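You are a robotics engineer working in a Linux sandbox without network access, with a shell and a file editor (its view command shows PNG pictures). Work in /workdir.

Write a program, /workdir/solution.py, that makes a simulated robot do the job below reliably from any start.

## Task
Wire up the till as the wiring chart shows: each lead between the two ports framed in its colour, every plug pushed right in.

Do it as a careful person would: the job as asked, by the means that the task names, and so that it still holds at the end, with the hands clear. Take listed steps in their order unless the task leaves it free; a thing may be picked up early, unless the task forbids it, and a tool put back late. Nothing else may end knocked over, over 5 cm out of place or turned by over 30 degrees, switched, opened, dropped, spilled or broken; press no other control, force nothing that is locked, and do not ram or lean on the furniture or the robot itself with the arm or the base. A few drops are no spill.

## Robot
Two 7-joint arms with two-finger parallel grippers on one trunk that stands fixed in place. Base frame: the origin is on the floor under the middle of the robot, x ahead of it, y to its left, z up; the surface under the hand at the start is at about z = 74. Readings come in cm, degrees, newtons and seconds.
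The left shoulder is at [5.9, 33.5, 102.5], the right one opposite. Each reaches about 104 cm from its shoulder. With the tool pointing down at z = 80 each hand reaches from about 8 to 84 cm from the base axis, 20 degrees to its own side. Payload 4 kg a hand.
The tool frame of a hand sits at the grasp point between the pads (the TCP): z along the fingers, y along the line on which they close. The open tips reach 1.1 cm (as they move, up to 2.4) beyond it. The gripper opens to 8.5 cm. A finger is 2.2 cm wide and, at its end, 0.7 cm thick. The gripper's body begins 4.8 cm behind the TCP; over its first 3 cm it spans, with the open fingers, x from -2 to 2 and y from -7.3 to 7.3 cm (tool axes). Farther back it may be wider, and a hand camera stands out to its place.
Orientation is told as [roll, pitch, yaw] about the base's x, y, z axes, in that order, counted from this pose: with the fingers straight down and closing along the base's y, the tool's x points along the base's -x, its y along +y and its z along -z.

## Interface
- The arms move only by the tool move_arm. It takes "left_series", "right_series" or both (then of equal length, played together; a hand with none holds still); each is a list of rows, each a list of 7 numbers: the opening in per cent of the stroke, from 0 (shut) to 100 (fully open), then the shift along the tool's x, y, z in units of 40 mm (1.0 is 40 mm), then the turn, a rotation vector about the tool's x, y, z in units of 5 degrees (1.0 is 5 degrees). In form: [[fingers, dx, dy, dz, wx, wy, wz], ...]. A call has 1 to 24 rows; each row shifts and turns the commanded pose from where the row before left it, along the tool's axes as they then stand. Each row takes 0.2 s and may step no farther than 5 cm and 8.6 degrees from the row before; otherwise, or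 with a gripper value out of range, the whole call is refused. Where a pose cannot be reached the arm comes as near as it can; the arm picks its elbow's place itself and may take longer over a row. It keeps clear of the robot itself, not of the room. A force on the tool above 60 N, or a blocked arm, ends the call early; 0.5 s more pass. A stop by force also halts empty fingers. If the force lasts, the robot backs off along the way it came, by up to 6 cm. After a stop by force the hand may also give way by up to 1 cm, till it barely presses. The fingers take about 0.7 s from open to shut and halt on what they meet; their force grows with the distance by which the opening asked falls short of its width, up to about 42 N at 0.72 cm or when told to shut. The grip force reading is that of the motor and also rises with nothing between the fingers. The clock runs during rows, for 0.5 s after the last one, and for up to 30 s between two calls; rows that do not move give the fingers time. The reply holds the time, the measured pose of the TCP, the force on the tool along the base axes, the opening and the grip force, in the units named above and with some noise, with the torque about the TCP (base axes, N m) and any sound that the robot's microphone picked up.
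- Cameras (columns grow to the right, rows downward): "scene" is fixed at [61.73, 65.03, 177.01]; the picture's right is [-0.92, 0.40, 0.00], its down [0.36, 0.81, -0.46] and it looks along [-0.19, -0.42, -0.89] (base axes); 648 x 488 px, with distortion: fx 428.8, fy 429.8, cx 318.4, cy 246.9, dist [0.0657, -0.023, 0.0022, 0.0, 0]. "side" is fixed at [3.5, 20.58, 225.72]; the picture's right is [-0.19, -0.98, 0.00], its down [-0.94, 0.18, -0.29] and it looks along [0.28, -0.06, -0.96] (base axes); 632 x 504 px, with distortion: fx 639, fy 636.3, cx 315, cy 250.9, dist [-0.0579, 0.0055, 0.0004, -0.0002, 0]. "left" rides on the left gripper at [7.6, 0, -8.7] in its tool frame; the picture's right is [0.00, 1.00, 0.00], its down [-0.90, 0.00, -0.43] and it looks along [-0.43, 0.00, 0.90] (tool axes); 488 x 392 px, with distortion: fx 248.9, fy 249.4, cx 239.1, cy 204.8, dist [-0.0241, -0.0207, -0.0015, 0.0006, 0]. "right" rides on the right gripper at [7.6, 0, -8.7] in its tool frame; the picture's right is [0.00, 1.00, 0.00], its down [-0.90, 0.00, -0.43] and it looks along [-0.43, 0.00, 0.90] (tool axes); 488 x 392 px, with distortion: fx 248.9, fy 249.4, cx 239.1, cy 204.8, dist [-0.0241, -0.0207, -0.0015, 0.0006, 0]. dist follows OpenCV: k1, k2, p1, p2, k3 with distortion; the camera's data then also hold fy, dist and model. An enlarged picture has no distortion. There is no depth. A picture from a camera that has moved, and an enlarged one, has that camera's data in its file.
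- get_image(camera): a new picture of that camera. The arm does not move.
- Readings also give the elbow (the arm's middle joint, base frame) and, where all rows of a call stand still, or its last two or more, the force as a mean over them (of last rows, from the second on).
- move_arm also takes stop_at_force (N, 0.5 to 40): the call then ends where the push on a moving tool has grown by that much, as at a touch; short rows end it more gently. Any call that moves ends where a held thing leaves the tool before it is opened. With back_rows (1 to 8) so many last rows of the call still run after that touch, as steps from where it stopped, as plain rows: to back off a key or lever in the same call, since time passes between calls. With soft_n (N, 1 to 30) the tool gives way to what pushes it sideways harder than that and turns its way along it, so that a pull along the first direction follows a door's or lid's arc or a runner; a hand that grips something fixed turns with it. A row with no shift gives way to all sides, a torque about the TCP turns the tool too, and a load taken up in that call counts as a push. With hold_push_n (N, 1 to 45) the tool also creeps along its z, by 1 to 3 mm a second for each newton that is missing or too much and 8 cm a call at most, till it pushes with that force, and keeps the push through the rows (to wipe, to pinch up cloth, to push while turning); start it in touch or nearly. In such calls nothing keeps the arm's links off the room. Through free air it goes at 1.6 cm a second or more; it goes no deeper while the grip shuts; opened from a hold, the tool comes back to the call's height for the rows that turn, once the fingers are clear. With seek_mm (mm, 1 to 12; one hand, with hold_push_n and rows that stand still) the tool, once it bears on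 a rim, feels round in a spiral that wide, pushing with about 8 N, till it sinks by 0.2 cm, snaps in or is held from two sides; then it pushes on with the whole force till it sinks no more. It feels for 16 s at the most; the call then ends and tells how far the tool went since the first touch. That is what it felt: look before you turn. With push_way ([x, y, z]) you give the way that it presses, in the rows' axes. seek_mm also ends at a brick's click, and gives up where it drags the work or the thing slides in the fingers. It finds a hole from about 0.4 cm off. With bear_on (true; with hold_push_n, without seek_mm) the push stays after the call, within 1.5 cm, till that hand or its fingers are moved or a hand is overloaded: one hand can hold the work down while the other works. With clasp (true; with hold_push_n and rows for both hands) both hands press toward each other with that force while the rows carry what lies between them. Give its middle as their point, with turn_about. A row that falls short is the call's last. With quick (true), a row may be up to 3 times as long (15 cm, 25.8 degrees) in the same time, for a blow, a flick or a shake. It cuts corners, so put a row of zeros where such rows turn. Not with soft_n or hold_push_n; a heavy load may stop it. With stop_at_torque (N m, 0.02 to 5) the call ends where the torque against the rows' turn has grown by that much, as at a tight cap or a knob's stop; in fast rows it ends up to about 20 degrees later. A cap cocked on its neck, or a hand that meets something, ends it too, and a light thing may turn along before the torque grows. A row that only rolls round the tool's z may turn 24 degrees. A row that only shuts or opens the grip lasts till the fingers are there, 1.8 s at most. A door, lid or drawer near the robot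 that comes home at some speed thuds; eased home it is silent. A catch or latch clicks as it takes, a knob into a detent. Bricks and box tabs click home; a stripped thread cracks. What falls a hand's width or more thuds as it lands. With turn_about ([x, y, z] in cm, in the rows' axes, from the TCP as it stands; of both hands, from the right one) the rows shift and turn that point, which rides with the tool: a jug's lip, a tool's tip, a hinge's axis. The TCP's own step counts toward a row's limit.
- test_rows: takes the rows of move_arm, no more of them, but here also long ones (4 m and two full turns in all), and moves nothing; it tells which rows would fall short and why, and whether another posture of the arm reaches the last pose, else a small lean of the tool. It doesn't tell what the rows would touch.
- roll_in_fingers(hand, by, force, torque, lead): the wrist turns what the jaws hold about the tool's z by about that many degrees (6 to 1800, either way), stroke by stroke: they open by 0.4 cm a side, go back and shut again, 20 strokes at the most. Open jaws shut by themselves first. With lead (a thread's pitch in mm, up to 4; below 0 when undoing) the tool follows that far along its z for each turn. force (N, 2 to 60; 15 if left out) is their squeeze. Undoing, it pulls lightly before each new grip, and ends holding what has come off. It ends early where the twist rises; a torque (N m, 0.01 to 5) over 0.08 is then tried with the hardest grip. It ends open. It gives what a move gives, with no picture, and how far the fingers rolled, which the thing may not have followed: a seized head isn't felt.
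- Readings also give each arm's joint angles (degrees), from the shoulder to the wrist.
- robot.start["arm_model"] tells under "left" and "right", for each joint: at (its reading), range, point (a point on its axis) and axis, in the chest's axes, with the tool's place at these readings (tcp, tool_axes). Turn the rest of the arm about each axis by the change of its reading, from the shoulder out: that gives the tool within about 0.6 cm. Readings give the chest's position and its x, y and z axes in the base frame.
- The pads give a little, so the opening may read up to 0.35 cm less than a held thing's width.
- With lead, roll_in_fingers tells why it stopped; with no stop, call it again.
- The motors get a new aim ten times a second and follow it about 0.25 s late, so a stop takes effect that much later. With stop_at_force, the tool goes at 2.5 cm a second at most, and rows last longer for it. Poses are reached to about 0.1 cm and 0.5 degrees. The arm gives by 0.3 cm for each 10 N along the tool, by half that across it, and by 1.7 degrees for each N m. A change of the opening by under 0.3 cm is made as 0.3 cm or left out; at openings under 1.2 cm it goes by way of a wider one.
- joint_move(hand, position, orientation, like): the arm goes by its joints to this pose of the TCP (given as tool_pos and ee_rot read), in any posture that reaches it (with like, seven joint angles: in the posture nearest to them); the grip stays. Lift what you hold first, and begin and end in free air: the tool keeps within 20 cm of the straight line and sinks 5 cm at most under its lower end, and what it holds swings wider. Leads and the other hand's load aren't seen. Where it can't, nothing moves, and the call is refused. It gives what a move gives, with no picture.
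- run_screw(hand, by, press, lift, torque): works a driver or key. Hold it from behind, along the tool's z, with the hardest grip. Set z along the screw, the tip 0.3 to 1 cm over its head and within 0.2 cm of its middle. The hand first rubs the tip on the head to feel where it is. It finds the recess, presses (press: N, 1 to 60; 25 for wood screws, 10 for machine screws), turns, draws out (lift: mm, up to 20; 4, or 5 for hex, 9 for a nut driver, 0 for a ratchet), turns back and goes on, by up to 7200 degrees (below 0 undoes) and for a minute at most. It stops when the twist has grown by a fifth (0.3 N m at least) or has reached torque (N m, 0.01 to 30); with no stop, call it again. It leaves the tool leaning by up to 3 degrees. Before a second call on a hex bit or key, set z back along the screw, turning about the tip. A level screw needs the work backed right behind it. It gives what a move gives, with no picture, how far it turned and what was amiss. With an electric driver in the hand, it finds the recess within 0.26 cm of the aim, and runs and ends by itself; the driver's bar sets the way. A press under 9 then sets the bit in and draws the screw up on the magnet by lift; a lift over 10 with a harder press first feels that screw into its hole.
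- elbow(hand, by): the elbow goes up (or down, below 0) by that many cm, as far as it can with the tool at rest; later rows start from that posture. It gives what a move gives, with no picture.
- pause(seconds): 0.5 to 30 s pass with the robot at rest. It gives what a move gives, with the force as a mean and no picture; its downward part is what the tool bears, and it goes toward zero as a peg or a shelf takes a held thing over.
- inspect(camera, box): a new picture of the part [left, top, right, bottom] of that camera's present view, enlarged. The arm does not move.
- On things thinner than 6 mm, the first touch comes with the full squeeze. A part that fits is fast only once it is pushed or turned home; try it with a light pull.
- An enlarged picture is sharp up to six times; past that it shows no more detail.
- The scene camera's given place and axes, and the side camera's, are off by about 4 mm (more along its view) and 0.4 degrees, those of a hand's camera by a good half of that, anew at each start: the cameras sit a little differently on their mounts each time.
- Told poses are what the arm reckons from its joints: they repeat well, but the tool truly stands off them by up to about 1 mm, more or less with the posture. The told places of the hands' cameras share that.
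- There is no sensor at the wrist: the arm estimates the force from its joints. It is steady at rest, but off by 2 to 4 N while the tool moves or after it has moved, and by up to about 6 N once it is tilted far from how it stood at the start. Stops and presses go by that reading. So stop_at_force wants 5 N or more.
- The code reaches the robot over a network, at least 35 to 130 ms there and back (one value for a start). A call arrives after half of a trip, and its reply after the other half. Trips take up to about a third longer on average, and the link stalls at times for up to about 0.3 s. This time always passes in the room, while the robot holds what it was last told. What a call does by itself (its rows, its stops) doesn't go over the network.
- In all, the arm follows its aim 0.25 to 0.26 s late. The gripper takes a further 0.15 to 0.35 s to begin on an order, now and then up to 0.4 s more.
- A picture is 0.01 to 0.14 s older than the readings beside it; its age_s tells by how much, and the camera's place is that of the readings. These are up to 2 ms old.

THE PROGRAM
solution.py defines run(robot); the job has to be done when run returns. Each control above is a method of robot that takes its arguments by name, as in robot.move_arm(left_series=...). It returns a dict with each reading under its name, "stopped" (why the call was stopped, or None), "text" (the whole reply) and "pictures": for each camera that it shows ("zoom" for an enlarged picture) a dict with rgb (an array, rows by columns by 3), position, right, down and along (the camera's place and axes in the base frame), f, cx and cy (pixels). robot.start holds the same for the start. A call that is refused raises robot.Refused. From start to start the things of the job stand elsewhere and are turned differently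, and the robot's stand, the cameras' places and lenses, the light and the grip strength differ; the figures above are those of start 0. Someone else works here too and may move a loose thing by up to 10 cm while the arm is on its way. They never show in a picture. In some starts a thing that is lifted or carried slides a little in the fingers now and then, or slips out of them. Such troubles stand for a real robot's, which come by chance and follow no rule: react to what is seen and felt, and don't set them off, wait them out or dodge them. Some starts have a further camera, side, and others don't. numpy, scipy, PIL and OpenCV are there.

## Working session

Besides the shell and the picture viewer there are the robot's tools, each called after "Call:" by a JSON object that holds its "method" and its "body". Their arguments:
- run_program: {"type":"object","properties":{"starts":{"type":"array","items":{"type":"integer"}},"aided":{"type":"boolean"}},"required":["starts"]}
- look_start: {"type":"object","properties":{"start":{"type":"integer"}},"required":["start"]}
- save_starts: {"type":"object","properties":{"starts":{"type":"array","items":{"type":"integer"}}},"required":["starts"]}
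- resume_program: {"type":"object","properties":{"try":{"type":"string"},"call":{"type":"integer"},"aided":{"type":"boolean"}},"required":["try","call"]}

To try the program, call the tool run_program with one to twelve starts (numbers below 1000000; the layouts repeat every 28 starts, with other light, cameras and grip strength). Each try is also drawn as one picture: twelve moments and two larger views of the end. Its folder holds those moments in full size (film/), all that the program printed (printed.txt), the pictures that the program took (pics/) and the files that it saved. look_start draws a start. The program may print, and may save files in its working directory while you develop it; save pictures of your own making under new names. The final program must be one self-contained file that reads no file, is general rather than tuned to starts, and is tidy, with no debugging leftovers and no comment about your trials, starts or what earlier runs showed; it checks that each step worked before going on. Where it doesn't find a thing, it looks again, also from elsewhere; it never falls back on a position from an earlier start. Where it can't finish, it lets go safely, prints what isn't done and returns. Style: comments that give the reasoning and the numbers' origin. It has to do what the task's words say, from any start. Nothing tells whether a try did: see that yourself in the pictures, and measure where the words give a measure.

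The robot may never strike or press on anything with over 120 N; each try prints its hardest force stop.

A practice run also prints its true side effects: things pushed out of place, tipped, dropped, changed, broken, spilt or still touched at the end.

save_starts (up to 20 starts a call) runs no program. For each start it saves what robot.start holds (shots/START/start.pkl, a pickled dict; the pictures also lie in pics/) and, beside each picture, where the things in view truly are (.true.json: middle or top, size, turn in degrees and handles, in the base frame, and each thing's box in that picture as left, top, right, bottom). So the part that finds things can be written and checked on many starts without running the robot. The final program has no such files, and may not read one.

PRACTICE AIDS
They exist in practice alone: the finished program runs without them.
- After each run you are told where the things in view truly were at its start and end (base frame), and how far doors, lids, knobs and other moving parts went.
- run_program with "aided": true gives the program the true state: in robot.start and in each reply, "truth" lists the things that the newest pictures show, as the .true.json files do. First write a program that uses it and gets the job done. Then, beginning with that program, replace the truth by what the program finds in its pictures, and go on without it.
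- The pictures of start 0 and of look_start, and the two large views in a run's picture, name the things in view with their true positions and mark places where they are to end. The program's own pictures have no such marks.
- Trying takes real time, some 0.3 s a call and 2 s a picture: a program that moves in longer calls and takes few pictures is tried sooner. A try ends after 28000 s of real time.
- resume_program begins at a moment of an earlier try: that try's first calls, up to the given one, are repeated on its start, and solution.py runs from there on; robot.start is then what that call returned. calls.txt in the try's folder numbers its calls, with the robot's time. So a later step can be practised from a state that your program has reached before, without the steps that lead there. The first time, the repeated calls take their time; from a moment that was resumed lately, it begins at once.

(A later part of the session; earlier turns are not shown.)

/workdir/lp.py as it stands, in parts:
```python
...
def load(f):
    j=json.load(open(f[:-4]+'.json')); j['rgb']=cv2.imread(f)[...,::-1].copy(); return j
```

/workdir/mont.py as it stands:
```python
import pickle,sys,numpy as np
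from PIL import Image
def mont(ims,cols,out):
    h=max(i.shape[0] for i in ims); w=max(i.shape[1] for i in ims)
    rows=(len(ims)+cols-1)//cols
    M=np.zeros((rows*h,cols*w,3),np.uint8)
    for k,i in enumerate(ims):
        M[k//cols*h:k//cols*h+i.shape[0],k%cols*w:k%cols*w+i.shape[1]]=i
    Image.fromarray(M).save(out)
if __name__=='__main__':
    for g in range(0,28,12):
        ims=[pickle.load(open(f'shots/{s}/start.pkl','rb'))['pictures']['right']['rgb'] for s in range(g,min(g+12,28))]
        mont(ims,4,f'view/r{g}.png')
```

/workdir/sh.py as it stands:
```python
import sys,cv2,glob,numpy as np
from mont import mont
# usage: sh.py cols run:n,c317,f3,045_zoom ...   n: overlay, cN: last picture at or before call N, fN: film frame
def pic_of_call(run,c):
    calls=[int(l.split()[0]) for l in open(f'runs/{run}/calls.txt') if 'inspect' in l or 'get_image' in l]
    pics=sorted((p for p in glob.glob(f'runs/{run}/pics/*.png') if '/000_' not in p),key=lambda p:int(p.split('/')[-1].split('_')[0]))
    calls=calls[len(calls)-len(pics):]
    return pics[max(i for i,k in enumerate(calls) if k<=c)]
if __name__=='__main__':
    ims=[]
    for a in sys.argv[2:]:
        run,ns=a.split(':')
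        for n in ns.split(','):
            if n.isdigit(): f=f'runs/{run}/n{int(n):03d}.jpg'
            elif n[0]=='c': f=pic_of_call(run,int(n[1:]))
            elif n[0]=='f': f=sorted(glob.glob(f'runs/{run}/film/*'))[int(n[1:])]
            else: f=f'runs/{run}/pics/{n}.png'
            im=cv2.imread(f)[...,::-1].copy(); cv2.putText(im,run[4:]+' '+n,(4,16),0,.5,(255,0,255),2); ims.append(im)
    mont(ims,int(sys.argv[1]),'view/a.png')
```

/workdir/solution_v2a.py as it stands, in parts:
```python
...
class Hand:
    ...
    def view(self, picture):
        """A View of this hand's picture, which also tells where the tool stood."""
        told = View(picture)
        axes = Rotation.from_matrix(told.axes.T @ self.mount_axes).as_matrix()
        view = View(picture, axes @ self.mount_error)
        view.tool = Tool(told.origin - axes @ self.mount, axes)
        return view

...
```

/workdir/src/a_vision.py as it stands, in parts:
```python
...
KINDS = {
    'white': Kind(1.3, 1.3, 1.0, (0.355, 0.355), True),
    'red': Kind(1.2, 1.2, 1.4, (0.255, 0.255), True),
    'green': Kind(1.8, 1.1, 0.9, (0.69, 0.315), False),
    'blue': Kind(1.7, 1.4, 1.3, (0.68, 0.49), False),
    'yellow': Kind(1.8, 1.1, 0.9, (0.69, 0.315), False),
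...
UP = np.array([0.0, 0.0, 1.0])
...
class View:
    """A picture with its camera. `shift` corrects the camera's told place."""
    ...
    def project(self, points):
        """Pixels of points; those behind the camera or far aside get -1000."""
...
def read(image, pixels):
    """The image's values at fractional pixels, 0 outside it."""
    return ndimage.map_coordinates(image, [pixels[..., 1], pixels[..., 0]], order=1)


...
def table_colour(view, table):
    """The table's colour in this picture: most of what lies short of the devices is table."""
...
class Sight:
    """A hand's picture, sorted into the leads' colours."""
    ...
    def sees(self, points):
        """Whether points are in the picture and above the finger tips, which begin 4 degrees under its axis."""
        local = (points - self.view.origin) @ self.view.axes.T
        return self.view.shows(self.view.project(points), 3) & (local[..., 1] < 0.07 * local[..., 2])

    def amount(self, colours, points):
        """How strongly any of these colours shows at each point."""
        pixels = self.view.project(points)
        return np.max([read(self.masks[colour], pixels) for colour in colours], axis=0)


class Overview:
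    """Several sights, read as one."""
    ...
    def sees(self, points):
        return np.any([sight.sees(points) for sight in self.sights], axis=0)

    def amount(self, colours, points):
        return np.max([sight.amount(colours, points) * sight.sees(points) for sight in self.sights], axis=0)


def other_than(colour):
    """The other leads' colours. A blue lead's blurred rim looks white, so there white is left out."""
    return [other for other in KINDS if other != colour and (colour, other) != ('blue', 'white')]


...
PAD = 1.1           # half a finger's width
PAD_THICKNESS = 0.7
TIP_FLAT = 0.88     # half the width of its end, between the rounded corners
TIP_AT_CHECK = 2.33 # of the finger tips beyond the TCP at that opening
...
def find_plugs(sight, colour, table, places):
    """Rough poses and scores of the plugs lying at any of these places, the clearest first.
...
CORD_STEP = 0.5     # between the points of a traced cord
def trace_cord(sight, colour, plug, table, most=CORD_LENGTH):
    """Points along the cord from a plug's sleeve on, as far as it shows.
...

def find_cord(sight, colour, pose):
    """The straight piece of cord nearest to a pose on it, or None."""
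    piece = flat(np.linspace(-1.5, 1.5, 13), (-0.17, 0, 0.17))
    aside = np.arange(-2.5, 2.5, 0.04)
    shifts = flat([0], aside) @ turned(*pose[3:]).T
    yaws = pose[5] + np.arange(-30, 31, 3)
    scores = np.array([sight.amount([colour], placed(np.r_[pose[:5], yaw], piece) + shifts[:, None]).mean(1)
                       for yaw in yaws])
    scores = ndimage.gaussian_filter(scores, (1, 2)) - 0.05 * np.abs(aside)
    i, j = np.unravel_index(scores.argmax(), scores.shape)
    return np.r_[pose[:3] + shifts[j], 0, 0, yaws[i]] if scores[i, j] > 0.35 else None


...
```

```bash
cd /workdir && cp -r src src_v2 && cat lp.py t3.py | head -60; grep -n "survey" runs/014_start5/log.txt | head -3 | cut -c1-60; sed -n '33,38p' runs/014_start5/calls.txt; ls runs/014_start5/pics | head -40 | tr '\n' ' '
```

```text
import json,glob,numpy as np,cv2
def load(f):
    j=json.load(open(f[:-4]+'.json')); j['rgb']=cv2.imread(f)[...,::-1].copy(); return j
import pickle,sys,json,glob,numpy as np,cv2,time
exec(open('src/a_vision.py').read())
from mont import mont
from lp import load
from sh import pic_of_call
COL=dict(white=(0,0,0),red=(255,0,255),green=(0,255,255),blue=(255,128,0),yellow=(128,0,255))
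ims=[]
for a in sys.argv[1:]:
    if ':' in a:
        r,c,face=a.split(':'); v=View(load(pic_of_call(r,int(c)))); face=float(face)
    else:
        d=pickle.load(open(f'shots/{a[:-1]}/start.pkl','rb')); v=View(d['pictures']['right' if a[-1]=='r' else 'left']); face=66
    t0=time.time(); S=Sight(v,table_colour(v,74))
    places=np.mgrid[face-33:face:0.15,-58:58:0.15].reshape(2,-1).T
    im=cv2.resize(v.rgb[:235].astype(np.uint8),None,fx=1.3,fy=1.3)
    out=[]
    for c in KINDS:
        for pose,score in find_plugs(S,c,74,places)[:2]:
            cord=trace_cord(S,c,pose,74); out.append('%s %.1f %.0f'%(c[0],score,len(cord)*.5))
            for p in v.project(cord)[::2]: cv2.circle(im,(int(p[0]*1.3+.6),int(p[1]*1.3+.6)),1,COL[c],-1)
            cv2.circle(im,tuple(int(x*1.3) for x in v.project(pose[:3])),4,COL[c],1)
    print(a,'%.1fs'%(time.time()-t0),out); ims.append(im)
mont(ims,3,'view/a.png')
16:[38] survey 2 w(51,-24,-24|1.2|48) g(48,-15,0|1.0|18) w(5
27:[81] survey 2 g(48,-15,6|1.0|18) w(57,-15,-6|1.2|48) r(56
38:[124] survey 2 g(48,-15,6|1.0|18) w(57,-15,-6|1.2|48) r(5
33 20.6 s test_rows
34 22.9 s move_arm
35 23.0 s inspect
36 23.8 s test_rows
37 26.2 s move_arm
38 26.3 s inspect
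000_left.json 000_left.png 000_right.json 000_right.png 000_scene.json 000_scene.png 000_side.json 000_side.png 007_zoom.json 007_zoom.png 012_zoom.json 012_zoom.png 015_right.json 015_right.png 016_zoom.json 016_zoom.png 017_zoom.json 017_zoom.png 018_zoom.json 018_zoom.png 019_zoom.json 019_zoom.png 020_zoom.json 020_zoom.png 023_left.json 023_left.png 024_zoom.json 024_zoom.png 026_zoom.json 026_zoom.png 027_zoom.json 027_zoom.png 028_zoom.json 028_zoom.png 029_zoom.json 029_zoom.png 032_zoom.json 032_zoom.png 035_zoom.json 035_zoom.png 
```

```bash
cd /workdir && python - <<'EOF'
import re
p='src/a_vision.py'; s=open(p).read()
s=s.replace('''    def amount(self, colours, points):
        return np.max([sight.amount(colours, points) * sight.sees(points) for sight in self.sights], axis=0)
''','''    def amount(self, colours, points):
        """As a Sight's, each point taken from the nearest camera that sees it."""
        ranges = np.array([np.where(sight.sees(points), np.linalg.norm(points - sight.view.origin, axis=-1), np.inf)
                           for sight in self.sights])
        amounts = np.array([sight.amount(colours, points) for sight in self.sights]) * np.isfinite(ranges)
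        return np.take_along_axis(amounts, ranges.argmin(0)[None], 0)[0]
''')
s=s.replace("PAD_THICKNESS = 0.7\n","")
i=s.index('def find_cord')
s=s[:i]+'''def lying_over(sight, colour, cord):
    """For each lead that lies across a traced cord, the lengths along the cord at which it does.

    The upper cord's colour runs unbroken over the whole width of the lower one.
    """
    steps = np.arange(0, len(cord) - 1, 0.2)
    points = np.stack([np.interp(steps, np.arange(len(cord)), column) for column in cord.T], 1)
    if len(points) < 2:
        return {}
    aside = np.cross(UP, np.gradient(points, axis=0)) / (0.2 * CORD_STEP)
    lanes = points + np.array([-0.2, -0.1, 0, 0.1, 0.2])[:, None, None] * aside
    own = sight.amount([colour], lanes)
    over = {other: (sight.amount([other], lanes) - own).min(0) for other in other_than(colour)}
    return {other: CORD_STEP * steps[lead > 0.15] for other, lead in over.items() if (lead > 0.15).any()}


'''+s[i:]
open(p,'w').write(s)
EOF
cat > t4.py <<'EOF'
import sys,re,numpy as np,cv2
exec(open('src/a_vision.py').read())
from mont import mont
from lp import load
from sh import pic_of_call
ims=[]
for a in sys.argv[1:]:
    r,c,face=a.split(':'); c=int(c); face=float(face)
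    vs=[View(load(pic_of_call(r,k))) for k in (c-3,c)]
    Ss=[Sight(v,table_colour(v,74)) for v in vs]; O=Overview(Ss)
    places=np.mgrid[face-35:face+1:0.15,-60:60:0.15].reshape(2,-1).T
    out=[cv2.resize(v.rgb[:350].astype(np.uint8),None,fx=2,fy=2,interpolation=cv2.INTER_CUBIC) for v in vs]
    for col in KINDS:
        ps=sorted([p for S in Ss for p in find_plugs(S,col,74,places)],key=lambda p:-p[1])
        if not ps: continue
        cord=trace_cord(O,col,ps[0][0],74)
        ov=lying_over(O,col,cord)
        print(a,col,len(cord)/2,{k:np.unique(np.round(v)).tolist() for k,v in ov.items()})
        for k,L in ov.items():
            for l in L:
                for v,im in zip(vs,out): cv2.circle(im,tuple(int(2*x+1) for x in v.project(cord[int(round(l*2))])),9,dict(white=(0,0,0),red=(255,0,0),green=(0,160,0),blue=(0,0,255),yellow=(255,255,0))[k],1)
    ims+=out
mont(ims,2,'view/a.png')
EOF
python t4.py 014_start5:38:61.5 014_start5:364:61.5 014_start1:402:56.5
```

```text
014_start5:38:61.5 white 48.0 {'red': [26.0]}
014_start5:38:61.5 red 47.5 {'white': [37.0], 'green': [8.0, 31.0]}
014_start5:38:61.5 green 17.0 {}
014_start5:38:61.5 blue 48.0 {}
014_start5:38:61.5 yellow 47.0 {}
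014_start5:364:61.5 white 48.0 {'red': [25.0, 26.0, 31.0, 32.0]}
014_start5:364:61.5 red 48.0 {'white': [15.0], 'green': [14.0, 15.0]}
014_start5:364:61.5 green 48.0 {'white': [2.0, 3.0], 'red': [1.0, 2.0, 12.0]}
014_start5:364:61.5 blue 48.0 {'yellow': [6.0]}
014_start5:364:61.5 yellow 48.0 {}
014_start1:402:56.5 white 48.0 {'red': [27.0, 28.0], 'green': [35.0, 36.0]}
014_start1:402:56.5 red 46.5 {}
014_start1:402:56.5 green 45.0 {'red': [25.0], 'blue': [9.0, 10.0]}
014_start1:402:56.5 blue 48.0 {}
014_start1:402:56.5 yellow 47.5 {'green': [9.0], 'blue': [19.0]}
```

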